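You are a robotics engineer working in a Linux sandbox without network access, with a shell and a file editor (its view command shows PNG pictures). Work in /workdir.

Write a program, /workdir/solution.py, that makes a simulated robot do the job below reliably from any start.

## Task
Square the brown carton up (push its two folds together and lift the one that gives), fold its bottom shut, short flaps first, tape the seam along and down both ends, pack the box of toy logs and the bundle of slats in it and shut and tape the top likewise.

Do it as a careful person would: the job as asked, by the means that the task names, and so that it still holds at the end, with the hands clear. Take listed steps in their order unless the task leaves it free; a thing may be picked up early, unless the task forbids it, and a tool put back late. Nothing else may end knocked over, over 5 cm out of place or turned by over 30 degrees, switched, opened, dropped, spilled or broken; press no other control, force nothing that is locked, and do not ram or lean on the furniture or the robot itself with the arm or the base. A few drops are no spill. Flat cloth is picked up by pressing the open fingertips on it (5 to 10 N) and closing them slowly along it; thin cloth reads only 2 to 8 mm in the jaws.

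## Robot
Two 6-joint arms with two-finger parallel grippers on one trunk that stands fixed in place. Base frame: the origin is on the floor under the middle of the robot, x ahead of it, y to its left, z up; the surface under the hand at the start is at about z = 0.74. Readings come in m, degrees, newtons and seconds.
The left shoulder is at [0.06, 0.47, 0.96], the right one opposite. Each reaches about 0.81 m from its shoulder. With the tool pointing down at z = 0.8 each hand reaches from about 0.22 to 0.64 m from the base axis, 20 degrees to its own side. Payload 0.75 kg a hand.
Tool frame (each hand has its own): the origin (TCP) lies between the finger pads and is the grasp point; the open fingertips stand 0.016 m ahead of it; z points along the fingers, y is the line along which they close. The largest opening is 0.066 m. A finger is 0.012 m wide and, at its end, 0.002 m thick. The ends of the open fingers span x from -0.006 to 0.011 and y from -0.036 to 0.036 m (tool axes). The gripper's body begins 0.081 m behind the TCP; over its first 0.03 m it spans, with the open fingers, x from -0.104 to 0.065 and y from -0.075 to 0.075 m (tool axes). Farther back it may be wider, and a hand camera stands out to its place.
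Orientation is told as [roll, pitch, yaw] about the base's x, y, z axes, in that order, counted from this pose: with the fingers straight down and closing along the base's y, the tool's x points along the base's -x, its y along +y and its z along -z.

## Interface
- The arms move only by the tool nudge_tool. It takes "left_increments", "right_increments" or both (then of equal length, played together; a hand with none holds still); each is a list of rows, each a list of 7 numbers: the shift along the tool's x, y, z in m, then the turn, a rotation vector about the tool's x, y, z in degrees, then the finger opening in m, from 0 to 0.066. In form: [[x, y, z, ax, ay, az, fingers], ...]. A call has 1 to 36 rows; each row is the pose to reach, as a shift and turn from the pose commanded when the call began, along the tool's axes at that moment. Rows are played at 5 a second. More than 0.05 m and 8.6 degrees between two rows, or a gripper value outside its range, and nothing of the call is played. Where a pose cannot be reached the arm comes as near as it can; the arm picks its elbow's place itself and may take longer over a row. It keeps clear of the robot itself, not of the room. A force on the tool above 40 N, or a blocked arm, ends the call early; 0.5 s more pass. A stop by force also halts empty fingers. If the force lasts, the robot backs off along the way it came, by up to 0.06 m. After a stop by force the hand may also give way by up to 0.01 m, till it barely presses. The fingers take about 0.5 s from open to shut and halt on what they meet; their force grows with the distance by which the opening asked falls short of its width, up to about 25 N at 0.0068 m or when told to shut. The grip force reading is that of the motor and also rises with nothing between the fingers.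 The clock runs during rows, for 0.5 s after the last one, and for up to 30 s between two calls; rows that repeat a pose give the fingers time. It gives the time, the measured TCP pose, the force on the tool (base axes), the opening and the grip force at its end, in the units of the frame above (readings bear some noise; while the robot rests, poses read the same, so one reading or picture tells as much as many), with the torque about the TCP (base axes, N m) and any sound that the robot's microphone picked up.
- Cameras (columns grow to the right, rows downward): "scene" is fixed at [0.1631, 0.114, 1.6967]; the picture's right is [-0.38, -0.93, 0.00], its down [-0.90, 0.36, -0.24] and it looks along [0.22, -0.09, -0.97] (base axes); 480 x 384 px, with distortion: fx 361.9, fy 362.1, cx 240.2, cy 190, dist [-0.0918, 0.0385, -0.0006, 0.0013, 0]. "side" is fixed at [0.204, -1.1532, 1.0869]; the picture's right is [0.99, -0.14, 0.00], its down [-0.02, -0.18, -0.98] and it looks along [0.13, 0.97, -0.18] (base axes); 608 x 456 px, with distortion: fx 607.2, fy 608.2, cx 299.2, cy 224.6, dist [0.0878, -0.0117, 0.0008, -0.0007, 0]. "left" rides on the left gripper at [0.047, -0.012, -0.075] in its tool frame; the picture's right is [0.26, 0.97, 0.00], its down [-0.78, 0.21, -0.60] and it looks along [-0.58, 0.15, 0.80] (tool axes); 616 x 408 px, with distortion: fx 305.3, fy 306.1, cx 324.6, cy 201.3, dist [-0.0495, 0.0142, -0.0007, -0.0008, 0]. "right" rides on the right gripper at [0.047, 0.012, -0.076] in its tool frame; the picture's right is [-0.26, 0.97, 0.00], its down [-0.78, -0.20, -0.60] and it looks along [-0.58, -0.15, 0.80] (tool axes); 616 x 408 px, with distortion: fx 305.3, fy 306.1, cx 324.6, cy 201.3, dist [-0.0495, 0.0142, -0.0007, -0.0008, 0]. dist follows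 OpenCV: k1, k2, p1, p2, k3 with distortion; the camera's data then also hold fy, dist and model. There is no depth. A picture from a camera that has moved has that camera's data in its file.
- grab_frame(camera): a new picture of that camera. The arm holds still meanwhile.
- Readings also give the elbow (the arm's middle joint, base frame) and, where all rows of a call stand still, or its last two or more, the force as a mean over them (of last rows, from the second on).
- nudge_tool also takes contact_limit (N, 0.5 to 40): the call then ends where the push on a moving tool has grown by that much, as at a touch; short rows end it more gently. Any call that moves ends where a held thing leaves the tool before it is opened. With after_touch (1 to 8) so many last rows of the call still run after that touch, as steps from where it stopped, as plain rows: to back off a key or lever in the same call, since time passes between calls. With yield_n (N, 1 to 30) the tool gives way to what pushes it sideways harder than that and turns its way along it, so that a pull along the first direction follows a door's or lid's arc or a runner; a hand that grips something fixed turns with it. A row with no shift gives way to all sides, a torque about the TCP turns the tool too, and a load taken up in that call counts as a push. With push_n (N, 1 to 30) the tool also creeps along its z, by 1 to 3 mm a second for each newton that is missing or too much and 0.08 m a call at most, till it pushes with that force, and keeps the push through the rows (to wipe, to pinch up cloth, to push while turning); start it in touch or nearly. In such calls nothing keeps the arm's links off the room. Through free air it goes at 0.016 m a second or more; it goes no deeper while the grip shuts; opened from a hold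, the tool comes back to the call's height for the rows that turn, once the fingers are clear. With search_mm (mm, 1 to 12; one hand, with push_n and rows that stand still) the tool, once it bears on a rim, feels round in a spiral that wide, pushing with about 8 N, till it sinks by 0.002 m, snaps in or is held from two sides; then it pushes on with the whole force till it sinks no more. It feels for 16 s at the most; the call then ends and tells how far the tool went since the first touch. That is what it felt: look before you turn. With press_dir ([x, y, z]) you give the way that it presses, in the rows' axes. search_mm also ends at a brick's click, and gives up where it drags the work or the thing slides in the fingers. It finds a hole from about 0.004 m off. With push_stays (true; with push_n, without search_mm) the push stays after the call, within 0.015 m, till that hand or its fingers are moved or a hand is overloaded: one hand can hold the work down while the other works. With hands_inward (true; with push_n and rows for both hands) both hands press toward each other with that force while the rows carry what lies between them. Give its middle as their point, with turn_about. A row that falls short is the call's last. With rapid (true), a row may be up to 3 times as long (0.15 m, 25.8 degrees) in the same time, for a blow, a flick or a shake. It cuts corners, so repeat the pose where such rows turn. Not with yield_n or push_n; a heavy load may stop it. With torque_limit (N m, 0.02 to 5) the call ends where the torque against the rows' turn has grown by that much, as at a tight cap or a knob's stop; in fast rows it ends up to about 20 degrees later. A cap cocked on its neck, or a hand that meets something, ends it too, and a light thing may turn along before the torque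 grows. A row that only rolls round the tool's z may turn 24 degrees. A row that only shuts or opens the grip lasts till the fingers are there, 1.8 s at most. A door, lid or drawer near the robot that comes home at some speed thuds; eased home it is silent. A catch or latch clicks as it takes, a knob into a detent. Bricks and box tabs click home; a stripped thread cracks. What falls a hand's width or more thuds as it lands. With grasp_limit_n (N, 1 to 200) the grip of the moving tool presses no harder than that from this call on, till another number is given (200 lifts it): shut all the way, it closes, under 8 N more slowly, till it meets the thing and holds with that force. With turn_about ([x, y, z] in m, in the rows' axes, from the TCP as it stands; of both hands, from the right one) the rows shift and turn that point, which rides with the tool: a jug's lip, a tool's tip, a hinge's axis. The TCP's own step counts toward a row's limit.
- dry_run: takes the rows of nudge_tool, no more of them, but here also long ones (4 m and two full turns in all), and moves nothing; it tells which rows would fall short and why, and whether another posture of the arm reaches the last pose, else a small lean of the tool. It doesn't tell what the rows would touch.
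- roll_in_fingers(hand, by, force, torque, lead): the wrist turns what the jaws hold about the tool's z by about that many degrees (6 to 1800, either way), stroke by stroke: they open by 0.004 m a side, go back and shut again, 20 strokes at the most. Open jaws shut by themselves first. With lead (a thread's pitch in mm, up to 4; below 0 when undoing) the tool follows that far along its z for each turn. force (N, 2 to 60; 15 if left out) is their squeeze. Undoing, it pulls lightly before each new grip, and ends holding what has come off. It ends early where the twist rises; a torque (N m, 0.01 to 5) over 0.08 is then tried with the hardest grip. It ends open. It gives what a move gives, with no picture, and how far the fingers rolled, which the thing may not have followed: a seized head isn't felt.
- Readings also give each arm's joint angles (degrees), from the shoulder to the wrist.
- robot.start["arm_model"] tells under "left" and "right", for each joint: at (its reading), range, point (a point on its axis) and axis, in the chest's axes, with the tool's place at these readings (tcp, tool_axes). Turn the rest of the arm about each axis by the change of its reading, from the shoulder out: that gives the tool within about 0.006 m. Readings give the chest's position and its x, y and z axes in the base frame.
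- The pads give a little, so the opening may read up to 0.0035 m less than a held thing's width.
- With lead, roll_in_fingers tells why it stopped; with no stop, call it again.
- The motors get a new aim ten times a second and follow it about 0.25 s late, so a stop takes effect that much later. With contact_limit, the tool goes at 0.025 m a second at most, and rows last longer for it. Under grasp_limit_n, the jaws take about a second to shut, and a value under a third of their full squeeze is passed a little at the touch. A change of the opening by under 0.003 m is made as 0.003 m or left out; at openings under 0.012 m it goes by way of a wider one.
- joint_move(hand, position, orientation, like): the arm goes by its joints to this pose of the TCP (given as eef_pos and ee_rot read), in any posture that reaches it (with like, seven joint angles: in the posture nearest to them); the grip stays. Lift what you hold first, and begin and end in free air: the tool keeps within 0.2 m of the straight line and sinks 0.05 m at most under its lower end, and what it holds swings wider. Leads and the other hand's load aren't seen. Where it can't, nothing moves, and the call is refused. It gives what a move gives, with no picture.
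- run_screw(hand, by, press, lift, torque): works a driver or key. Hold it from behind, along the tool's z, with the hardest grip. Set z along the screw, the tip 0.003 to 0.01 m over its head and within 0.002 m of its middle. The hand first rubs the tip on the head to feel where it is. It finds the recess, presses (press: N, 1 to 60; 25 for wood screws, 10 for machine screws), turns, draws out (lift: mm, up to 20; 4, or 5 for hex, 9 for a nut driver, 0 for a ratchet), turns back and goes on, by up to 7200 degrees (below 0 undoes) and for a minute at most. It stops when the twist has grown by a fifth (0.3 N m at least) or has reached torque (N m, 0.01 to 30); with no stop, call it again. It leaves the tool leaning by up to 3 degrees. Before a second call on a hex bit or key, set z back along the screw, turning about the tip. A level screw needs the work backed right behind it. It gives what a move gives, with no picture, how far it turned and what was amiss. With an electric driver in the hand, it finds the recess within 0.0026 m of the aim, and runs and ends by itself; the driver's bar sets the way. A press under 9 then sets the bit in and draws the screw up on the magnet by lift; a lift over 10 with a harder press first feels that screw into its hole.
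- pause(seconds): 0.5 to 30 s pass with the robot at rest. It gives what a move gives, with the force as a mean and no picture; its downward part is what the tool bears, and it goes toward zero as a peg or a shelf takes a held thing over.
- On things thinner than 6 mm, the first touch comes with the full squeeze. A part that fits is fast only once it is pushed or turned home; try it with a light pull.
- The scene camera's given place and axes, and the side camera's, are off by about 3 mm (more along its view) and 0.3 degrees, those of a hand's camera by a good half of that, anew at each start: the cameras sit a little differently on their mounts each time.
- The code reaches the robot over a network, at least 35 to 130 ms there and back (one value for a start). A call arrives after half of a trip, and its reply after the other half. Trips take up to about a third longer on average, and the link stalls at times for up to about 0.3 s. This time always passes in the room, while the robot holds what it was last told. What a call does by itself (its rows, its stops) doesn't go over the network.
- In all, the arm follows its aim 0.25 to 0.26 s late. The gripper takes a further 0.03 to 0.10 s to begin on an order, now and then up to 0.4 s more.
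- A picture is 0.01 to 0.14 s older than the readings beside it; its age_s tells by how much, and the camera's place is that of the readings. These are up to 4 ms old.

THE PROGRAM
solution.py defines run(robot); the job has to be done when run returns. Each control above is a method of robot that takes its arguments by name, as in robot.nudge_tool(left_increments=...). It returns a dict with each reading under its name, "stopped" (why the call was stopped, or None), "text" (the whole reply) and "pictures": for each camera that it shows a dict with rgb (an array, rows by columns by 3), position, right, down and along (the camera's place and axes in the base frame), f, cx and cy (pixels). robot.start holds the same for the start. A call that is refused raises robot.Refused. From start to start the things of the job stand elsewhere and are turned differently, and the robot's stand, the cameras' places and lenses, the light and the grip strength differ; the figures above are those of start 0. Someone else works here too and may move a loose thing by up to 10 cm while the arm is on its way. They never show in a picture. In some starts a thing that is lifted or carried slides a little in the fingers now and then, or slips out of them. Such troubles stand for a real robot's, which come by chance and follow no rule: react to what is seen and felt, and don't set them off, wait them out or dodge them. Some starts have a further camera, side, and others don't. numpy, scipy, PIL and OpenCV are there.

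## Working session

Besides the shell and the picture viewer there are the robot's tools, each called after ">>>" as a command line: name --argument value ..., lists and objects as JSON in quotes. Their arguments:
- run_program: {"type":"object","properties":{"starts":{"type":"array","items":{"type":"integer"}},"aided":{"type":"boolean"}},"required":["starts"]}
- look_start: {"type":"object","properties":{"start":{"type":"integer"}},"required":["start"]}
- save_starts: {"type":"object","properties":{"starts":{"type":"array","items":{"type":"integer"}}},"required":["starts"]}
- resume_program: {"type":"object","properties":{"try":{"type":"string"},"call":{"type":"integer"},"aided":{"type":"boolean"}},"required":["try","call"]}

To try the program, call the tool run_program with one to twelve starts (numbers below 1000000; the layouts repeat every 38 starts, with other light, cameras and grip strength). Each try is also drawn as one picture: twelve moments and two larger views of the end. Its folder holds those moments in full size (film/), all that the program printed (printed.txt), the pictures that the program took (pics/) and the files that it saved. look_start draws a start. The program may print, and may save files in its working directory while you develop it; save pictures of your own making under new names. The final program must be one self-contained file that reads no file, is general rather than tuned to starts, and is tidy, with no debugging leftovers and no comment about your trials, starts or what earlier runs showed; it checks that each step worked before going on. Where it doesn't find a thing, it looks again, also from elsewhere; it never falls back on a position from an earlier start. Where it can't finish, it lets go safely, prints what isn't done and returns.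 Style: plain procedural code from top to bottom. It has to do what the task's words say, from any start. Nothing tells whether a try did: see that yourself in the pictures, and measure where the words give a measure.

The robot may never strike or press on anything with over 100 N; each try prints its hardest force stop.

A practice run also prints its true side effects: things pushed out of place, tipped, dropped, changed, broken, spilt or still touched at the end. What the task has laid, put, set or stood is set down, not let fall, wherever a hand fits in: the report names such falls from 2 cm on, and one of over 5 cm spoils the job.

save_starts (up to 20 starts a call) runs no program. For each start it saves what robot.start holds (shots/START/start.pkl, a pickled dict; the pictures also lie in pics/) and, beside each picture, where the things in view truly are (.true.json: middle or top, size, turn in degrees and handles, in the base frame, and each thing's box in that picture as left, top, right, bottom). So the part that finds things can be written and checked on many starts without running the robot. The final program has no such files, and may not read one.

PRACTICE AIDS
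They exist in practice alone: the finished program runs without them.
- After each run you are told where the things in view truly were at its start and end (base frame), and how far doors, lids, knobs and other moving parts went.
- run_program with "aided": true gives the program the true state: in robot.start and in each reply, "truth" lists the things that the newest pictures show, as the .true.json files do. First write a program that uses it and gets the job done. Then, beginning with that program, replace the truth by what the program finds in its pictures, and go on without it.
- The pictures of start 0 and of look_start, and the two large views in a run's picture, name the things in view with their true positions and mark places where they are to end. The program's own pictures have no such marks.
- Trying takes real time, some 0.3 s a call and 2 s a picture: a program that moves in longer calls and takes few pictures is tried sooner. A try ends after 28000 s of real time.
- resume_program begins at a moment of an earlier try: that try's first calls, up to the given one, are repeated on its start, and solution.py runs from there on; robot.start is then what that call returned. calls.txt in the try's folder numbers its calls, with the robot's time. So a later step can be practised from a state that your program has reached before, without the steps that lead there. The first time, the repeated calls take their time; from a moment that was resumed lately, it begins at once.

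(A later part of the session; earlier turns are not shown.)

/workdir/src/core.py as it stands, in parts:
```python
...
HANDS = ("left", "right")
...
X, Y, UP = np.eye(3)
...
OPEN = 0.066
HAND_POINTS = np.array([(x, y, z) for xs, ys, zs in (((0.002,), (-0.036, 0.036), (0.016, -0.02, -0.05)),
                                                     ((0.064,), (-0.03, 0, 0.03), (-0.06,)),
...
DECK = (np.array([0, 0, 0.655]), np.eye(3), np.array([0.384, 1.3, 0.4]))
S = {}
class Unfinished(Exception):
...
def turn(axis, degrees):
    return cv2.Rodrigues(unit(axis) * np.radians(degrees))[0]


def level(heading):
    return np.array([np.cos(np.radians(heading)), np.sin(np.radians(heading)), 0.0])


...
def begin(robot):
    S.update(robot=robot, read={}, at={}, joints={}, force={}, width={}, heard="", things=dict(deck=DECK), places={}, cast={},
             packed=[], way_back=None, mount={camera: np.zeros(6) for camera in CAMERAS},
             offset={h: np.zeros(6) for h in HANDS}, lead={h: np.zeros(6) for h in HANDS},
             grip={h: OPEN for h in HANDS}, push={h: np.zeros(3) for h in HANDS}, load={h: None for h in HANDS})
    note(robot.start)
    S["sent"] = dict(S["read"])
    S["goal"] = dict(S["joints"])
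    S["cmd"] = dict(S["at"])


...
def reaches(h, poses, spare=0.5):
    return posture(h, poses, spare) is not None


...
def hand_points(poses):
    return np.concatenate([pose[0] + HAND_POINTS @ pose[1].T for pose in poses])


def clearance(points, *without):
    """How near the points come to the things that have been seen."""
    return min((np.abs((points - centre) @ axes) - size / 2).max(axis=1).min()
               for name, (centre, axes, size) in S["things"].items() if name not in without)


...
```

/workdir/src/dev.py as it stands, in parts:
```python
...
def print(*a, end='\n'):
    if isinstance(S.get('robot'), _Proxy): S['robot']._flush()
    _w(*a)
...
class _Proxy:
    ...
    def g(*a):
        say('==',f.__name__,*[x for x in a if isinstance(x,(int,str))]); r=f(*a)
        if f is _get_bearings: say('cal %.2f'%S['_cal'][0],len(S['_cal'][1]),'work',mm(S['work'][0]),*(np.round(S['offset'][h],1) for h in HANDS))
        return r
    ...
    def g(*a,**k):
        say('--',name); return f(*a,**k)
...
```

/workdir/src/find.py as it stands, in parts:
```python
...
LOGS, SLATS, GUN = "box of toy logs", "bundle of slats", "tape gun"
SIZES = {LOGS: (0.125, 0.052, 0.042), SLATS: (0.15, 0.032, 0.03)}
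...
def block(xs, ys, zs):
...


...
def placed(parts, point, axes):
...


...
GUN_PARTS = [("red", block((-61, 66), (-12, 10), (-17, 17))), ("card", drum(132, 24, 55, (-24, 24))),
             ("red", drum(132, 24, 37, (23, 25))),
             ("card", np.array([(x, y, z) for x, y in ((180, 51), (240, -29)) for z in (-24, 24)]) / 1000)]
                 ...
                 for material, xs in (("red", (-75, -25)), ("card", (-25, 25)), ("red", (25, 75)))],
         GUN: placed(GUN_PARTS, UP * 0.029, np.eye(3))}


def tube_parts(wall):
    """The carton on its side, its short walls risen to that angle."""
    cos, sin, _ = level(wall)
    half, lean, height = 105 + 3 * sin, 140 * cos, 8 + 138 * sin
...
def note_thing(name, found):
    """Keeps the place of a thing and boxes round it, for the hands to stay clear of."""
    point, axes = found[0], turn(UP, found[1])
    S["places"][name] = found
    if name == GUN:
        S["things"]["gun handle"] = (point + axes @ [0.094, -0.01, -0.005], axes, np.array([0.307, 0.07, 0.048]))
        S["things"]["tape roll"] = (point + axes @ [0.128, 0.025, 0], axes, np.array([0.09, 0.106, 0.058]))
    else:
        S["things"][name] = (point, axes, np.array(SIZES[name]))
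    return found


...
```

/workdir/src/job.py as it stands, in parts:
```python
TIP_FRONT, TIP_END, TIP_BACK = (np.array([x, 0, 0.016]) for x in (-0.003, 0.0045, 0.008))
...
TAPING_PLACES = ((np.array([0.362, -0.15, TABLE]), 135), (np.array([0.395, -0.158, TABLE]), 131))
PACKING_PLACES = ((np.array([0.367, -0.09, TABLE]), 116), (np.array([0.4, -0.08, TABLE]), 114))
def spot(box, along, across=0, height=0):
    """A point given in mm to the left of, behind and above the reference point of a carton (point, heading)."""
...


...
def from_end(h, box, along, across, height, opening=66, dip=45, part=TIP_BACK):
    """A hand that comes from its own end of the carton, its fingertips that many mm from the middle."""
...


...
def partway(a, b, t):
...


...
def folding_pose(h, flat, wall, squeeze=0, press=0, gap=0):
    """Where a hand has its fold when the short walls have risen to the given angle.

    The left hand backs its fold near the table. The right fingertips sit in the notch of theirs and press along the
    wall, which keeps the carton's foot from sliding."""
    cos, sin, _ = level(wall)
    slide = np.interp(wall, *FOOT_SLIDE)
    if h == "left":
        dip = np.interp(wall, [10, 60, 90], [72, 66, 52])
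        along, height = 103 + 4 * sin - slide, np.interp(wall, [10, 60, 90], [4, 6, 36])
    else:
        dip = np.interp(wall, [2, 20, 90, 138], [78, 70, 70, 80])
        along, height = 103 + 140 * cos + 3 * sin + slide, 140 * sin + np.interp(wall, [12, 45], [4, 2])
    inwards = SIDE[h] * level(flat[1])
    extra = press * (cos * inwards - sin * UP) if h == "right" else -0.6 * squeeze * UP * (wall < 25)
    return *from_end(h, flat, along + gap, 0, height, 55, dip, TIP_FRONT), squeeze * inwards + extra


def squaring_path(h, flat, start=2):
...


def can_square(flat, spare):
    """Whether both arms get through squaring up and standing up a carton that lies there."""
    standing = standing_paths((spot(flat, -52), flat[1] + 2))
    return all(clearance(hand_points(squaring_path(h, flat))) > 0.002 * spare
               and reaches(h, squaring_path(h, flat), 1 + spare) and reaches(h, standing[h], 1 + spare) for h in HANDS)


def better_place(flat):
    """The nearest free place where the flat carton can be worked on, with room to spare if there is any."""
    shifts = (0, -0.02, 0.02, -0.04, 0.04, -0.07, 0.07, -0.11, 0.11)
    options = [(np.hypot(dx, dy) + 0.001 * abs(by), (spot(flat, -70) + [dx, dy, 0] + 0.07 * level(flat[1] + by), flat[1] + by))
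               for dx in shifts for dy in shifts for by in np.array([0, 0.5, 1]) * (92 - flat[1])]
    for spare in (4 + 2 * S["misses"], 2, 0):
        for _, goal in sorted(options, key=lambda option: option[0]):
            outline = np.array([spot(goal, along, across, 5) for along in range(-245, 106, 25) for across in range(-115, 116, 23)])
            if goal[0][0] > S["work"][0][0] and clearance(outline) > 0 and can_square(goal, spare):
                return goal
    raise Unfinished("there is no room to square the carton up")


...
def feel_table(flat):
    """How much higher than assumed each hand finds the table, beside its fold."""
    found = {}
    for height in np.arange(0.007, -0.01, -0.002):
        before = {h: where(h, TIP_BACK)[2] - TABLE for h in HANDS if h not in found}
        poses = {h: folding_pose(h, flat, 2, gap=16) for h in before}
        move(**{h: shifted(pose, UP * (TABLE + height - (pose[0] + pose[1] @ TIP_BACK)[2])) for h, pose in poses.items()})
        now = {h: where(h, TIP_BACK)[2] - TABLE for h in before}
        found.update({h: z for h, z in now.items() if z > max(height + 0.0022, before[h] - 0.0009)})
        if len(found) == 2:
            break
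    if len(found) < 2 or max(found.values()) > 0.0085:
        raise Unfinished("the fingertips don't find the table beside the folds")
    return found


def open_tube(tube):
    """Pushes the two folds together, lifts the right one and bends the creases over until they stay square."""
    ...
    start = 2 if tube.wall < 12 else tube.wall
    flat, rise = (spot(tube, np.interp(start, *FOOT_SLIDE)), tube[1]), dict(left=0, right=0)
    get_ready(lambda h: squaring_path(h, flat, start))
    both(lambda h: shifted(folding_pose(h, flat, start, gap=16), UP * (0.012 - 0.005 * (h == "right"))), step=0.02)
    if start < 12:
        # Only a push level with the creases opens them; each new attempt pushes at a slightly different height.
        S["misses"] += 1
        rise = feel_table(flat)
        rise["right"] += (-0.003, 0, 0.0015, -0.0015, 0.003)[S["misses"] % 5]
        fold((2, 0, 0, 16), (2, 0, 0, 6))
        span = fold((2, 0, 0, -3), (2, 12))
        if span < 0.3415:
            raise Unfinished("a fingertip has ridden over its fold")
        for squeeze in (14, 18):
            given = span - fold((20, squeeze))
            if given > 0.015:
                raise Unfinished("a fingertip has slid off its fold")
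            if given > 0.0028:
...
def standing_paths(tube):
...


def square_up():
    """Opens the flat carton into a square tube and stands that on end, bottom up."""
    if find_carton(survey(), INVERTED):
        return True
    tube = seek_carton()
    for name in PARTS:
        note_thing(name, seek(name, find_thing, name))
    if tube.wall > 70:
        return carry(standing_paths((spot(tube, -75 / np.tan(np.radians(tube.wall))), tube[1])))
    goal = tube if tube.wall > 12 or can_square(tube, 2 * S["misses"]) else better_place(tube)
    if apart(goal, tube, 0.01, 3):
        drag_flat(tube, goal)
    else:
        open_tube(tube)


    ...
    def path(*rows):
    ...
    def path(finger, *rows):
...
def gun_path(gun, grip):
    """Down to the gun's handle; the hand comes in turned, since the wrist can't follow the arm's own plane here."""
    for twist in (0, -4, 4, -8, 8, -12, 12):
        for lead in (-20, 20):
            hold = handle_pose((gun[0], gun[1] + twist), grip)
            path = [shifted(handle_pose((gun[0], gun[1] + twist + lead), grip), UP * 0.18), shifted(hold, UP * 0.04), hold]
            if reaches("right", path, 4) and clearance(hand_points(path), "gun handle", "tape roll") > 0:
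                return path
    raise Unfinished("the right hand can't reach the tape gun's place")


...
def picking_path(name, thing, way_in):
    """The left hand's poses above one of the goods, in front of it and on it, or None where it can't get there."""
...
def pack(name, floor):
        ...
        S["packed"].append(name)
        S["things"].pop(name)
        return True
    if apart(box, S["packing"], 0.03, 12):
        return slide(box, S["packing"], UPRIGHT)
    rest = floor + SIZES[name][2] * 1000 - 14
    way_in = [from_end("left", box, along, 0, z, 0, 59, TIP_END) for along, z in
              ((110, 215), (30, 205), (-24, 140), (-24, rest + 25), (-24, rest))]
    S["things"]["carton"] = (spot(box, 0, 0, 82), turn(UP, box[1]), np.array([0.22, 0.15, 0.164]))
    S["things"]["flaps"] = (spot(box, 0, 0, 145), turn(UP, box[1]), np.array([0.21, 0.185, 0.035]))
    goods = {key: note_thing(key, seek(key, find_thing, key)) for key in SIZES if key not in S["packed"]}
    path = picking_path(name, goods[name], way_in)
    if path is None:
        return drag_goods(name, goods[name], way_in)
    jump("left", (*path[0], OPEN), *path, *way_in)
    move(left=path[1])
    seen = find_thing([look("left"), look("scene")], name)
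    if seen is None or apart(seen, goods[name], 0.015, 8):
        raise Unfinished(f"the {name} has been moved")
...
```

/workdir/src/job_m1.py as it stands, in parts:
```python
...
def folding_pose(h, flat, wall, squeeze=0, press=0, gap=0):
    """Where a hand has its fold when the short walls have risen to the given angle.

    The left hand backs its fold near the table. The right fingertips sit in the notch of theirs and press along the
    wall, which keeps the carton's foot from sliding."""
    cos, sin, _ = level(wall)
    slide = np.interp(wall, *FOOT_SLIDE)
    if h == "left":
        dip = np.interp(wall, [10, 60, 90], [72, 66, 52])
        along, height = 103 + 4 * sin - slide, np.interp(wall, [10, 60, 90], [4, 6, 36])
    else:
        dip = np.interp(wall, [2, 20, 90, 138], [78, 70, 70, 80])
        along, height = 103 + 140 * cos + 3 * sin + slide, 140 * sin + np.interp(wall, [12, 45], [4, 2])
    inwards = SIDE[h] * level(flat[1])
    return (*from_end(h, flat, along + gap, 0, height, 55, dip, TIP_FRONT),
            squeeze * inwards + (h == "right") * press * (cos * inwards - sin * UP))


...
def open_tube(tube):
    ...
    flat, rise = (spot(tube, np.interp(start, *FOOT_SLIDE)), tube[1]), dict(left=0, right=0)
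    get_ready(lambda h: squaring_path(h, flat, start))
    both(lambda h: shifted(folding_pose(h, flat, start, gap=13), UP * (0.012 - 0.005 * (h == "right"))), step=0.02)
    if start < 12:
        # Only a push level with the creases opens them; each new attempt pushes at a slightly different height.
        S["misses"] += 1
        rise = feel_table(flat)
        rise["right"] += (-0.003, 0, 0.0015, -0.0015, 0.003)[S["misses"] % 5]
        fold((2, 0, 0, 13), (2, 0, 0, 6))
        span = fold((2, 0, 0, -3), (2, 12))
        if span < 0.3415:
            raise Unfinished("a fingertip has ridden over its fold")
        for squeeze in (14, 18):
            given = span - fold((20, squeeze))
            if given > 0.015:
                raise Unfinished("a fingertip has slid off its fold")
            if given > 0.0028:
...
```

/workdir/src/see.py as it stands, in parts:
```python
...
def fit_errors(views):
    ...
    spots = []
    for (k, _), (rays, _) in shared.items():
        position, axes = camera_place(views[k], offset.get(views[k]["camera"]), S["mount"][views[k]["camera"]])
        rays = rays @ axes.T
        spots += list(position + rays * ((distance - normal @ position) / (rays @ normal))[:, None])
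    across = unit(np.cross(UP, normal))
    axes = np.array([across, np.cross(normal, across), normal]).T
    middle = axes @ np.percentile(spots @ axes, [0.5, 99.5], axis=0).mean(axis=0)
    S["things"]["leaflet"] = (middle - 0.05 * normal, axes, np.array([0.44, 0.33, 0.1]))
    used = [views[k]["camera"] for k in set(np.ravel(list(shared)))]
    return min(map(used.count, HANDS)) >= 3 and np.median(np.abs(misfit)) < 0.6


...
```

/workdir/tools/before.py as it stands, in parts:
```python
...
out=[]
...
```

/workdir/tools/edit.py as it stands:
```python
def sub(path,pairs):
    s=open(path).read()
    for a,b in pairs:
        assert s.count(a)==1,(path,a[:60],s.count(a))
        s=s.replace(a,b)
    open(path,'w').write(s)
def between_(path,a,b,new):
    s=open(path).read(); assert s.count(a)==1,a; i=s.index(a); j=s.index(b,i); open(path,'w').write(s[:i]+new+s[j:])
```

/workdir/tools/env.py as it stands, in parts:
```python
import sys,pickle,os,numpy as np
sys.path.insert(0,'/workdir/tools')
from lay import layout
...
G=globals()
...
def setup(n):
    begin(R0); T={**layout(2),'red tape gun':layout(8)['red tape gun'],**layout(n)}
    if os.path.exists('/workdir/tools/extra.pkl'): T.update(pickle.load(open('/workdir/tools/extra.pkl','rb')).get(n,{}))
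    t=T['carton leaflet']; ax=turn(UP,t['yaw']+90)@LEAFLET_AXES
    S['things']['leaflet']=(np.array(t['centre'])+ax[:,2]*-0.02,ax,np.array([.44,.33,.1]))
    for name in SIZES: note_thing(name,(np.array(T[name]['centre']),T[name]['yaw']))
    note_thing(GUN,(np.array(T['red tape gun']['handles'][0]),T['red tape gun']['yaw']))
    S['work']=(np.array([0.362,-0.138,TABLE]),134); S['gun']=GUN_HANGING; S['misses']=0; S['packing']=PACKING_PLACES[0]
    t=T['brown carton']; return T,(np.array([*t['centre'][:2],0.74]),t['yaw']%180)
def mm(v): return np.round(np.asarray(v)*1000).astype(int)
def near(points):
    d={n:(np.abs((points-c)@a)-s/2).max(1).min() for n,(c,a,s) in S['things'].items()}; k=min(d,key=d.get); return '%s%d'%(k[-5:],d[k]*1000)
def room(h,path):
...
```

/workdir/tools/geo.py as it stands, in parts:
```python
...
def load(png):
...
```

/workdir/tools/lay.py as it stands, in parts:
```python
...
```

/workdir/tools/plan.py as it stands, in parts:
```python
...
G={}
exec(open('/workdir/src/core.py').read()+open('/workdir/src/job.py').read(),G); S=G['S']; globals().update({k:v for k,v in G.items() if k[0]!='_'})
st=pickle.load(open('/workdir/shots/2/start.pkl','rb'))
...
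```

View /workdir/v/a.png

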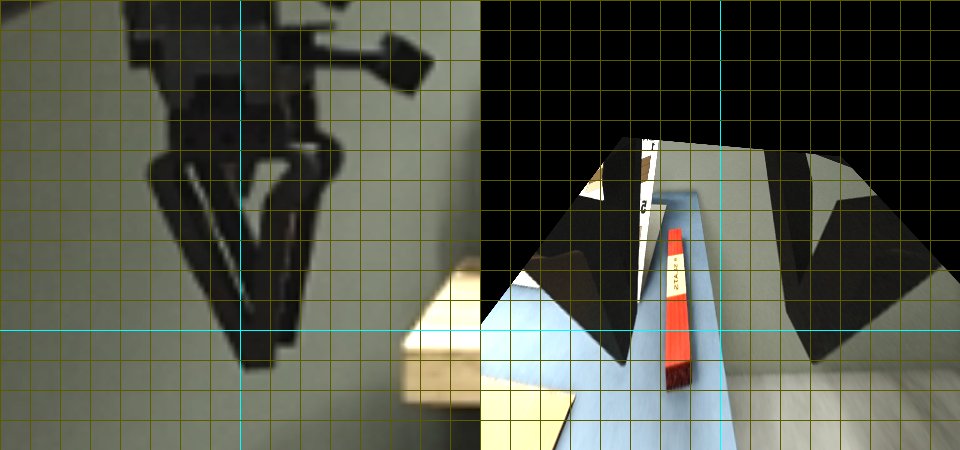

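```bash
cd /workdir && cat > /tmp/ed3.py <<'EOF'
import sys; sys.path.insert(0,'/workdir/tools')
from edit import *
C='/workdir/src/core.py'; J='/workdir/src/job.py'; F='/workdir/src/find.py'; E='/workdir/src/see.py'
between_(C,"HAND_POINTS = ","SLACK = ",'''FINGER_POINTS = np.array([(0.0025 + x * (0.0055 + 0.38 * up), y * (0.035 + 0.2 * up), 0.016 - up)
                          for up in np.linspace(0, 0.068, 6) for x in (-1, 1) for y in (-1, -0.7, 0.7, 1)])
BODY_POINTS = np.array([(x, y, z) for xs, ys, zs in (((0.064,), (-0.03, 0, 0.03), (-0.06,)),
                                                     ((-0.03, 0.03), (-0.075, -0.025, 0.025, 0.075), (-0.081, -0.14)),
                                                     ((-0.104, -0.07, 0.065), (-0.025, 0.025), (-0.078, -0.115)),
                                                     ((-0.035, 0.035), (-0.035, 0.035), (-0.2,)))
                        for x in xs for y in ys for z in zs])
HAND_POINTS = np.vstack([FINGER_POINTS, BODY_POINTS])
''')
sub(C,[("things=dict(deck=DECK)","things=dict(deck=[DECK])"),
("for name, (centre, axes, size) in S[\"things\"].items() if name not in without)","for name, boxes in S[\"things\"].items() if name not in without for centre, axes, size in boxes)")])
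sub(E,[('S["things"]["leaflet"] = (middle - 0.05 * normal, axes, np.array([0.44, 0.33, 0.1]))','S["things"]["leaflet"] = [(middle - 0.05 * normal, axes, np.array([0.44, 0.33, 0.1]))]')])
between_(F,"    if name == GUN:\n        S[\"things\"][\"gun handle\"]","    return found\n\n\ndef table_front",'''    S["things"][name] = [(point + axes @ middle, axes @ turn(UP, by), np.array(size)) for middle, by, size in BOUNDS[name]]
''')
sub(F,[('''         GUN: placed(GUN_PARTS, UP * 0.029, np.eye(3))}
''','''         GUN: placed(GUN_PARTS, UP * 0.029, np.eye(3))}
# The boxes (middle, turn, size) that the hands stay clear of.
BOUNDS = {**{name: [((0, 0, 0), 0, size)] for name, size in SIZES.items()},
          GUN: [((0.01, 0, -0.005), 0, (0.142, 0.024, 0.048)), ((0.164, -0.015, 0), 0, (0.168, 0.066, 0.058)),
                *(((0.132, 0.024, 0), by, (0.106, 0.044, 0.052)) for by in range(0, 180, 45))]}
''')])
sub(J,[('clearance(hand_points(path), "gun handle", "tape roll")','clearance(hand_points(path), GUN)'),
('''    S["things"]["carton"] = (spot(box, 0, 0, 82), turn(UP, box[1]), np.array([0.22, 0.15, 0.164]))
    S["things"]["flaps"] = (spot(box, 0, 0, 145), turn(UP, box[1]), np.array([0.21, 0.185, 0.035]))
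''','''    S["things"]["carton"] = [(spot(box, 0, 0, height), turn(UP, box[1]), np.array(size))
                             for height, size in ((82, (0.22, 0.15, 0.164)), (145, (0.21, 0.185, 0.035)))]
'''),
('''    extra = press * (cos * inwards - sin * UP) if h == "right" else -0.6 * squeeze * UP * (wall < 25)
    return *from_end(h, flat, along + gap, 0, height, 55, dip, TIP_FRONT), squeeze * inwards + extra''',
'''    return (*from_end(h, flat, along + gap, 0, height, 55, dip, TIP_FRONT),
            squeeze * inwards + (h == "right") * press * (cos * inwards - sin * UP))'''),
("max(found.values()) > 0.0085","max(found.values()) > 0.006"),
("(-0.003, 0, 0.0015, -0.0015, 0.003)[S","(0.001, -0.0015, -0.003, 0, -0.0045)[S"),
])
s=open(J).read(); s=s.replace("gap=16","gap=13").replace("0, 0, 16)","0, 0, 13)").replace("gap=15)","gap=13)"); open(J,'w').write(s)
sub('/workdir/tools/env.py',[("S['things']['leaflet']=(np.array(t['centre'])+ax[:,2]*-0.02,ax,np.array([.44,.33,.1]))","S['things']['leaflet']=[(np.array(t['centre'])+ax[:,2]*-0.02,ax,np.array([.44,.33,.1]))]"),
("d={n:(np.abs((points-c)@a)-s/2).max(1).min() for n,(c,a,s) in S['things'].items()}","d={n:min((np.abs((points-c)@a)-s/2).max(1).min() for c,a,s in B) for n,B in S['things'].items()}")])
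EOF
python3 /tmp/ed3.py; grep -n "gap=1\|, 13)" src/job.py | cut -c1-140; cat > tools/r11.py <<'EOF'
from env import *
import json,time
FR=json.load(open('/workdir/tools/front.json')) if os.path.exists('/workdir/tools/front.json') else {}
for n in map(int,sys.argv[1:]) if sys.argv[1:] else range(38):
    T,flat=setup(n); far={10:1,20:0.7,32:1}.get(n,0); S['work']=partway(*TAPING_PLACES,far); t0=time.time()
    cl=lambda f:' '.join(near(hand_points(squaring_path(h,f))) for h in HANDS)
    o=f"{n:2d} {mm(flat[0][:2])} {flat[1]:.0f} [{cl(flat)}] "
    if not can_square(flat,2):
        try: g=better_place(flat); o+=f"-> {mm(g[0][:2]-flat[0][:2])} {g[1]:.0f} [{cl(g)}] {time.time()-t0:.0f}s"
        except Unfinished: o+='NONE'
    print(o,flush=True)
EOF
cd tools; timeout 500 python3 r11.py
```

```text
73:    path = [folding_pose(h, flat, start, gap=13), *(folding_pose(h, flat, wall) for wall in walls)]
117:        poses = {h: folding_pose(h, flat, 2, gap=13) for h in before}
136:    both(lambda h: shifted(folding_pose(h, flat, start, gap=13), UP * (0.012 - 0.005 * (h == "right"))), step=0.02)
142:        fold((2, 0, 0, 13), (2, 0, 0, 6))
153:            fold((2, 10), (2, 0, 0, 13))
156:        fold((start, 0, 0, 13), (start,), (start, 12 if start < 20 else 4))
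183:                *(pose(h, t, -2, squeeze, lift) for t in np.linspace(0, 1, 13)),
 0 [377 -25] 95 [ logs-3 e gun22] -> [  0 -40] 95 [ logs12 e gun12] 0s
 1 [351 -58] 96 [ logs3 e gun57] -> [ 20 -40] 96 [ logs12 e gun34] 0s
 2 [437 -10] 90 [slats15 e gun0] -> [-21  20] 91 [slats10 e gun12] 0s
 3 [437 -60] 90 [ logs15 e gun0] -> [-1 20] 91 [ logs15 e gun12] 0s
 4 [465 -77] 75 [ logs16 e gun12] -> [ 0 20] 75 [ logs12 e gun15] 0s
 5 [414 -74] 90 [ logs3 e gun11] -> [ 0 20] 90 [ logs8 e gun14] 0s
 6 [366 -28] 97 [ logs3 e gun14] -> [  6 -20] 92 [ logs12 e gun18] 0s
 7 [ 453 -109] 79 [slats12 e gun21] -> [-8  1] 86 [ logs22 e gun19] 0s
 8 [390 -14] 89 [slats70 e gun31] 
 9 [470 -34] 97 [slats22 e gun-14] -> [-107   20] 94 [slats8 e gun11] 1s
10 [487 -60] 90 [ logs15 e gun0] -> [ 0 20] 90 [ logs12 e gun12] 0s
11 [437 -10] 90 [ logs-11 e gun14] -> [-40 -70] 90 [ logs6 e gun4] 1s
12 [437 -60] 90 [ logs29 e gun0] -> [ 0 20] 90 [ logs27 e gun12] 0s
13 [422 -73] 101 [ logs-3 e gun12] -> [-20 -20] 101 [ logs12 e gun11] 0s
14 [437 -10] 90 [ logs-6 e gun14] -> [ 20 -40] 90 [ logs4 e gun6] 1s
15 [370   5] 117 [ logs3 e gun31] -> [ -6 -15] 104 [ logs9 e gun14] 0s
16 [379 -50] 89 [ logs-10 e gun40] -> [  0 -70] 89 [ logs12 e gun16] 0s
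17 [366 -71] 120 [ logs15 e gun12] -> [ 13 -31] 92 [ logs12 e gun12] 1s
18 [428 -45] 63 [slats0 deck29] -> [-20 -20] 63 [slats10 deck9] 0s
19 [445 -86] 104 [ logs12 e gun0] -> [ 7 21] 98 [slats12 e gun12] 0s
20 [474 -14] 73 [ logs5 e gun70] 
21 [409 -95] 68 [slats24 e gun19] 
22 [ 394 -119] 95 [ logs12 e gun0] -> [-18   0] 94 [ logs12 e gun12] 0s
23 [459  27] 95 [slats0 e gun16] -> [  0 -20] 95 [slats11 e gun14] 0s
24 [437 -60] 90 [ logs11 e gun0] -> [-70 -20] 90 [ logs12 e gun18] 1s
25 [437 -10] 90 [slats-6 e gun31] -> [ 20 -40] 90 [ logs14 e gun14] 0s
26 [437 -60] 90 [ logs3 e gun0] -> [40 20] 90 [ logs18 e gun12] 1s
27 [371 -78] 88 [ logs12 e gun23] 
28 [379 -77] 89 [ logs3 e gun49] -> [  0 -20] 89 [ logs12 e gun33] 0s
29 [437 -10] 90 [ logs12 e gun-11] -> [-40  20] 90 [ logs19 e gun12] 1s
30 [470  -3] 76 [slats7 e gun0] -> [-20   0] 76 [slats11 e gun11] 0s
31 [437 -60] 90 [ logs3 e gun0] -> [-70 -20] 90 [ logs12 e gun18] 1s
32 [486 -78] 88 [ logs4 e gun19] 
33 [422 -94] 69 [ logs3 e gun21] -> [-14 -16] 80 [ logs12 e gun19] 0s
34 [448 -68] 89 [slats11 e gun-4] -> [-70   0] 89 [ logs12 e gun19] 1s
35 [416 -83] 95 [ logs6 e gun-4] -> [-40   0] 95 [ logs13 e gun8] 0s
36 [437  40] 90 [ logs-4 e gun44] -> [  0 -40] 90 [ logs12 e gun16] 0s
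37 [437 -10] 90 [ logs-19 e gun14] -> [-40 -70] 90 [ logs0 e gun4] 2s
```

```bash
cd /workdir && cat > /tmp/ed4.py <<'EOF'
import sys; sys.path.insert(0,'/workdir/tools')
from edit import *
C='/workdir/src/core.py'; J='/workdir/src/job.py'
sub(C,[("np.linspace(0, 0.068, 6)","np.linspace(0, 0.068, 12)")])
between_(J,"    shifts = (0, -0.02, 0.02","    raise Unfinished(\"there is no room",'''    middle, shifts = spot(flat, -70), np.arange(-0.12, 0.121, 0.015)
    places = [(middle + [dx, dy, 0] + 0.07 * level(heading), heading) for dx in shifts for dy in shifts for heading in (flat[1], 78, 92, 104)]
    places.sort(key=lambda place: np.linalg.norm(spot(place, -70) - middle) + 0.001 * abs(place[1] - flat[1]))
    for spare in (5 + S["misses"], 3, 1.5, 0):
        for goal in places:
            outline = np.array([spot(goal, along, across, 5) for along in range(-245, 106, 25) for across in range(-115, 116, 23)])
            if goal[0][0] > S["work"][0][0] and clearance(outline) > 0 and can_square(goal, spare):
                return goal
''')
sub(J,[('can_square(tube, 2 * S["misses"])','can_square(tube, 2 + S["misses"])'),
('''    standing = standing_paths((spot(flat, -52), flat[1] + 2))
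    return all(clearance(hand_points(squaring_path(h, flat))) > 0.002 * spare
               and reaches(h, squaring_path(h, flat), 1 + spare) and reaches(h, standing[h], 1 + spare) for h in HANDS)''',
'''    if min(clearance(hand_points(squaring_path(h, flat))) for h in HANDS) < 0.002 * spare:
        return False
    standing = standing_paths((spot(flat, -52), flat[1] + 2))
    return all(reaches(h, path, 1 + spare) for h in HANDS for path in (squaring_path(h, flat), standing[h]))'''),
('''            outline = np.array([spot(goal, along, across, 5) for along in range(-245, 106, 25) for across in range(-115, 116, 23)])
            if goal[0][0] > S["work"][0][0] and clearance(outline) > 0 and can_square(goal, spare):''',
'''            if goal[0][0] > S["work"][0][0] and clearance(goal[0] + outline @ turn(UP, goal[1]).T) > 0 and can_square(goal, spare):'''),
('''    for spare in (5 + S["misses"], 3, 1.5, 0):''','''    outline = block(range(-245, 106, 25), range(-115, 116, 23), [5])
    for spare in (5 + S["misses"], 3, 1.5, 0):'''),
])
EOF
python3 /tmp/ed4.py; cd tools; timeout 550 python3 r11.py | awk '{printf "%s\n",$0}' | sed 's/e gun/G/g; s/ logs/L/g; s/slats/S/g' | paste - - | cut -c1-170
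```

```text
 0 [377 -25] 95 [L-4 G22] -> [21 -1] 78 [L25 G38] 0s	 1 [351 -58] 96 [L0 G57] -> [ 15 -30] 96 [L12 G40] 0s
 2 [437 -10] 90 [S14 G0] -> [15 -2] 78 [S12 G14] 0s	 3 [437 -60] 90 [L15 G0] -> [15 -2] 78 [S24 G14] 0s
 4 [465 -77] 75 [L16 G12] -> [-19   1] 78 [L12 G13] 0s	 5 [414 -74] 90 [L4 G7] 
 6 [366 -28] 97 [L4 G14] 	 7 [ 453 -109] 79 [S11 G21] -> [-15  15] 79 [S17 G33] 0s
 8 [390 -14] 89 [S70 G31] 	 9 [470 -34] 97 [S22 G-16] -> [-52  -1] 78 [S17 G17] 0s
10 [487 -60] 90 [L15 G0] -> [-30  15] 90 [L10 G14] 0s	11 [437 -10] 90 [L-12 G14] -> [  0 -77] 78 [S11 G16] 0s
12 [437 -60] 90 [L29 G0] -> [15 -2] 78 [S23 G14] 0s	13 [422 -73] 101 [L-5 G11] -> [-34 -16] 104 [L10 G12] 0s
14 [437 -10] 90 [L-6 G14] -> [  0 -62] 78 [L15 G18] 0s	15 [370   5] 117 [L4 G31] -> [ 15 -24] 104 [L11 G14] 0s
16 [379 -50] 89 [L-12 G40] -> [43 -2] 78 [L10 G42] 0s	17 [366 -71] 120 [L15 G12] -> [50 -7] 78 [L10 G38] 0s
18 [428 -45] 63 [S-2 deck29] -> [-2 -9] 78 [L10 G33] 0s	19 [445 -86] 104 [L10 G0] -> [-1 17] 92 [S11 G12] 0s
20 [474 -14] 73 [L5 G70] 	21 [409 -95] 68 [S24 G18] 
22 [ 394 -119] 95 [L12 G-3] -> [-11   0] 92 [L12 G10] 0s	23 [459  27] 95 [S-1 G16] -> [  0 -30] 95 [L12 G14] 0s
24 [437 -60] 90 [L10 G0] -> [15 -2] 78 [S12 G14] 0s	25 [437 -10] 90 [S-7 G31] -> [ 15 -30] 90 [L11 G14] 0s
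26 [437 -60] 90 [L2 G0] -> [15 -2] 78 [S25 G14] 0s	27 [371 -78] 88 [L12 G23] 
28 [379 -77] 89 [L0 G49] -> [  0 -15] 89 [L10 G38] 0s	29 [437 -10] 90 [L12 G-9] -> [-15  -2] 78 [L12 G21] 0s
30 [470  -3] 76 [S6 G-1] -> [-30   0] 76 [S14 G12] 0s	31 [437 -60] 90 [L4 G0] -> [  0 -17] 78 [L10 G14] 0s
32 [486 -78] 88 [L3 G19] -> [ -5 -15] 92 [L10 G10] 0s	33 [422 -94] 69 [L4 G21] -> [-26 -12] 78 [L10 G19] 0s
34 [448 -68] 89 [S10 G-5] -> [-17 -17] 78 [S11 G19] 0s	35 [416 -83] 95 [L6 G-6] -> [  6 -16] 78 [L10 G21] 0s
36 [437  40] 90 [L-5 G44] -> [ -2 -30] 92 [L11 G23] 0s	37 [437 -10] 90 [L-19 G14] -> [ 15 -77] 78 [S6 G5] 1s
```

```bash
cd /workdir/tools && cat > r12.py <<'EOF'
from env import *
NEW=HAND_POINTS; OLD=np.vstack([[(0.002,y,z) for y in(-.036,.036) for z in(.016,-.02,-.05)],BODY_POINTS])
o=[]
for n in range(38):
    row=''
    for HP in (OLD,NEW):
        G['HAND_POINTS']=HP
        T,flat=setup(n); far={10:1,20:0.7,32:1}.get(n,0); box=partway(*PACKING_PLACES,far)
        S["things"]["carton"] = [(spot(box, 0, 0, height), turn(UP, box[1]), np.array(size)) for height, size in ((82, (0.22, 0.15, 0.164)), (145, (0.21, 0.185, 0.035)))]
        for name,floor in ((LOGS,8),(SLATS,50)):
            rest = floor + SIZES[name][2] * 1000 - 14
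            way_in = [from_end("left", box, along, 0, z, 0, 59, TIP_END) for along, z in ((110, 215), (30, 205), (-24, 140), (-24, rest + 25), (-24, rest))]
            p=picking_path(name,S['places'][name],way_in); row+=' %3s'%('X' if p is None else int(1000*clearance(hand_points(p),name))); S['things'].pop(name)
        row+=' /'
    o.append('%2d'%n+row)
for k in range(0,38,4): print('  |'.join(o[k:k+4]))
EOF
python3 r12.py
```

```text
 0  68  16 /  68   8 /  | 1  41  20 /  41  17 /  | 2  13  48 /   9  48 /  | 3  38  32 /  38  30 /
 4  36   X /  36   X /  | 5  27  37 /  24  37 /  | 6  64   X /  64   X /  | 7  45  53 /  45  53 /
 8  50   X /  43   X /  | 9  16  37 /  13  37 /  |10  32  45 /  32  45 /  |11  35  51 /  35  51 /
12  20  15 /  20  14 /  |13  27  24 /  27  22 /  |14  21  49 /  21  46 /  |15  41   6 /  41   2 /
16  41  54 /  41  54 /  |17  33  48 /  33  48 /  |18  41   7 /  41   7 /  |19  30  20 /  24  20 /
20  43  42 /  43  39 /  |21  33   7 /  33   7 /  |22  12  49 /  12  49 /  |23  26  39 /  26  39 /
24   8  17 /   8  17 /  |25  16  17 /  16  17 /  |26  46  40 /  37  39 /  |27  30  29 /  30  29 /
28   6   X /   6   X /  |29  79   9 /  74   8 /  |30  63  93 /  54  89 /  |31  27  20 /  27  20 /
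32  37  27 /  37  27 /  |33   X   X /   X   X /  |34  25   X /  25   X /  |35  40   X /  40   X /
36  49  92 /  45  89 /  |37  26   X /  26   X /
```

```bash
cd /workdir && python3 tools/before.py 099_start13 "left the tool" 12 | cut -c1-190; grep -m3 -A0 "FIND gun" runs/099_start13/log.txt | tail -1 | cut -c1-200; grep "FIND gun" runs/099_start13/log.txt | tail -1 | cut -c1-200; grep -l "left the tool" runs/*/log.txt | while read f; do echo $f $(awk '/^--|^==/{if($2!="let_go")s=$2} /left the tool/&&/^#/{printf "%s%s ", s, $2}' $f); done
```

```text
#157 t285 | r [554 -384 956] e[2 -2 0] a0.8 F[15 -4 -8] w22.7 >> -107 -2 -64 0 0 [-110 0 -5]
#158 t286 | r [556 -386 955] e[0 0 -1] a0.3 F[-11 3 -3] w22.4 >> -112 -2 -64 0 0 [-112 -1 -4]
#159 t293 | r [511 -339 1083] e[-1 0 0] a0.2 F[11 -2 -2] w21.7 >> -112 24 -30 [-111 0 25]
#160 t298 | r [461 -292 1098] e[0 -3 4] a1.2 F[11 2 1] w21.7 >> -101 -1 -10 0 0 -3 [-107 -3 2]
#161 t301 | r [455 -283 1103] e[0 0 9] a1.7 F[8 2 5] w22.0 >> -94 -1 -10 0 0 -3 [-94 3 9]
#162 t303 | r [437 -266 1100] e[-1 1 7] a1.4 F[9 0 3] w22.0 >> -70 -2 -10 0 0 -5 [-68 0 6]
#163 t306 | r [393 -222 1100] e[0 -1 7] a1.5 F[8 4 3] w22.0 >> -5 -2 -10 0 0 -5 [-5 -1 6]
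#164 t311 | l [379 -77 961] e[1 1 -1] a0.3 F[-9 12 -2] w0.0
#165 t314 | l [381 -81 922] e[3 -3 21] a2.2 F[3 -2 17] w0.0
#166 t319 | r [322 -145 1096] e[0 2 3] a1.3 F[-5 -6 -5] w22.0 >> 97 -2 -10 0 0 -6 [101 -2 3]
#167 t327 | r [214 -24 1096] e[-1 1 -2] a0.4 F[0 -10 -8] w21.7
#168 t333 | r [148 34 1021] e[0 0 0] a0.1 F[0 0 0] w0.0 heard: thud stopped in row 25 (right hand): the held thing left the tool
  FIND gun pics 64-66 [81/3/0 75/2/0 0/0/0] -> [ 431 -439] y-1 err[ 4 -2] 0.6
  FIND gun pics 351-353 [84/1/0 61/1/0 39/0/0] -> [305 189] y255 err[ 5 -1] 0.6
runs/047_start2/log.txt t99
runs/067_start9/log.txt packt360
runs/089_start18/log.txt packt410
runs/089_start4/log.txt lay_gun_downt649
runs/097_start11/log.txt lay_gun_downt387
runs/097_start6/log.txt take_gunt191
runs/099_start13/log.txt tape_seamt333
```

```bash
cd /workdir && python3 tools/before.py 099_start13 "left the tool" 40 | head -29 | sed 's/a[0-9].[0-9] //g' | cut -c1-175
```

```text
#129 t243 | r [460 -388 1150] e[0 2 0] F[0 0 -5] w65.8
 FIND carton162 [61/0/0 93/0/1] 1.4s -> [ 361 -146] y133 w93 f[88 90 90] err[1 2] -0.0 || bt=2 ft=1 lw=92 | C[ 360 -148 856] y133
 SHUT 0.97 131 True
-- take_gun
#132 t246 | r [460 -389 1151] e[0 1 1] F[2 0 -4] w65.8
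#133 t248 | r [462 -451 937] e[-2 2 -1] F[1 1 4] w65.8
 FIND gun [80/3/0 79/4/0] -> [ 427 -437] y-1 err[0 0] 0.6
#136 t250 | r [457 -450 936] e[-3 1 -2] F[8 1 -2] w65.8
#137 t253 | r [463 -438 758] e[0 0 0] F[-5 0 4] w65.8
#138 t255 | r [464 -440 757] e[2 -2 -1] F[-6 0 5] w21.7
#139 t260 | r [460 -450 1037] e[0 1 -1] F[1 0 -10] w21.7
-- tape_seam
#140 t262 | r [477 -472 1160] e[-1 -2 -5] F[-9 -1 -11] w21.7
#141 t266 | r [479 -471 1164] e[1 -1 -2] F[-6 -1 -10] w21.7
#142 t268 | r [566 -349 1124] e[-1 0 -4] F[-13 0 -10] w21.7
 GRIP pic 144 [32 2 22] [0. 3.8 0.5] true: pry -1.2 piv 2.0 roller err [ 2 2 -3] bt=1 ft=2 lw=92 | C[ 359 -149 856] y133 gun[ 573 -326 1061 147 84]
#145 t272 | r [578 -409 918] e[0 0 -3] F[-12 4 -2] w21.7 >> -145 -38 -64 0 0 [-145 -1 -42]
#146 t274 | r [567 -397 921] e[0 1 -1] F[13 -4 -8] w21.7 >> -128 -37 -64 0 0 [-128 0 -39]
#147 t275 | r [562 -392 922] e[0 0 0] F[13 -5 -10] w21.7 >> -121 -37 -64 0 0 [-122 0 -39]
#148 t276 | r [560 -390 922] e[-1 1 0] F[12 -3 -9] w22.0 >> -118 -37 -64 0 0 [-118 0 -38]
#149 t276 | r [558 -389 923] e[0 0 1] F[13 -4 -8] w22.0 >> -116 -37 -64 0 0 [-117 0 -38]
#150 t277 | r [558 -388 922] e[1 -1 1] F[14 -4 -9] w22.0 >> -114 -37 -64 0 0 [-115 1 -38]
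#151 t278 | r [556 -387 923] e[1 -2 2] F[14 -4 -9] w22.4 >> -111 -37 -64 0 0 [-114 1 -38]
#152 t279 | r [558 -388 921] e[-1 0 -1] F[-11 2 -2] w22.0 >> -116 -37 -64 0 0 [-115 0 -38]
#153 t280 | r [558 -391 938] e[0 -2 0] F[0 2 -11] w22.0 >> -116 -21 -64 0 0 [-117 -1 -21]
#154 t282 | r [554 -386 939] e[1 -2 1] F[14 -4 -8] w22.7 >> -109 -21 -64 0 0 [-112 0 -23]
#155 t282 | r [558 -387 937] e[1 0 -1] F[-11 3 -2] w22.4 >> -114 -21 -64 0 0 [-114 1 -22]
#156 t284 | r [558 -388 956] e[1 -1 0] F[0 0 -10] w22.0 >> -114 -2 -64 0 0 [-115 0 -3]
#157 t285 | r [554 -384 956] e[2 -2 0] F[15 -4 -8] w22.7 >> -107 -2 -64 0 0 [-110 0 -5]
```

```bash
cd /workdir && python3 tools/before.py 099_start20 "got stuck" 22 | sed 's/a[0-9].[0-9] //g' | cut -c1-175 | grep -v ">> -1[0-9][0-9] -[0-9]* -6" ; python3 tools/before.py 099_start20 "Trouble with the tape gun" 14 | sed 's/a[0-9].[0-9] //g' | cut -c1-175
```

```text
#168 t302 | r [603 -390 949] e[5 -10 17] F[21 -7 -7] w21.8 >> -98 -37 -64 0 0 [-112 2 -31]
#178 t319 | r [560 -334 1114] e[1 2 14] F[13 0 -1] w21.8 >> -112 24 -30 [-114 4 36]
#179 t325 | r [507 -277 1125] e[1 1 13] F[14 3 1] w21.8 >> -101 -1 -10 0 0 -3 [-104 0 11]
#180 t327 | r [489 -261 1130] e[5 -5 19] F[15 1 3] w21.8 >> -70 -2 -10 0 0 -5 | rip [-90 -1 13]
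Trouble: the roller has got stuck
#207 t374 | l [342 -106 923] e[1 0 1] F[-2 3 22] w65.9
#208 t375 | r [462 -390 1146] e[2 0 -4] F[6 2 3] w65.9
 FIND carton162 [62/0/0 93/1/3] 1.2s -> [ 384 -155] y131 w92 f[87 89 90] err[-4 -4] -0.4 || ft=2 lw=92 | C[ 388 -151 856] y132
 SHUT 0.99 210 True
-- take_gun
#211 t377 | r [462 -390 1146] e[2 0 -4] F[6 0 2] w65.9
#212 t380 | r [479 -470 1164] e[0 0 -1] F[10 0 6] w65.9
#213 t387 | r [478 -472 1164] e[0 -2 -1] F[0 0 -3] w65.9
#214 t388 | r [478 -472 1164] e[0 -2 -1] F[6 -1 3] w65.9
#215 t391 | r [532 -434 939] e[-2 -1 1] F[2 0 4] w65.9
 FIND gun [90/0/1 78/6/0] -> [ 499 -447] y6 err[-10 -6] -0.6
#218 t392 | r [528 -428 937] e[-2 1 -1] F[10 -1 -3] w65.9
#219 t396 | r [529 -440 764] e[0 1 0] F[-2 0 6] w65.5 stopped in row 14 (right hand): at 40 N 
Trouble with the tape gun: stopped in row 14 (right hand): at 40 N 
```

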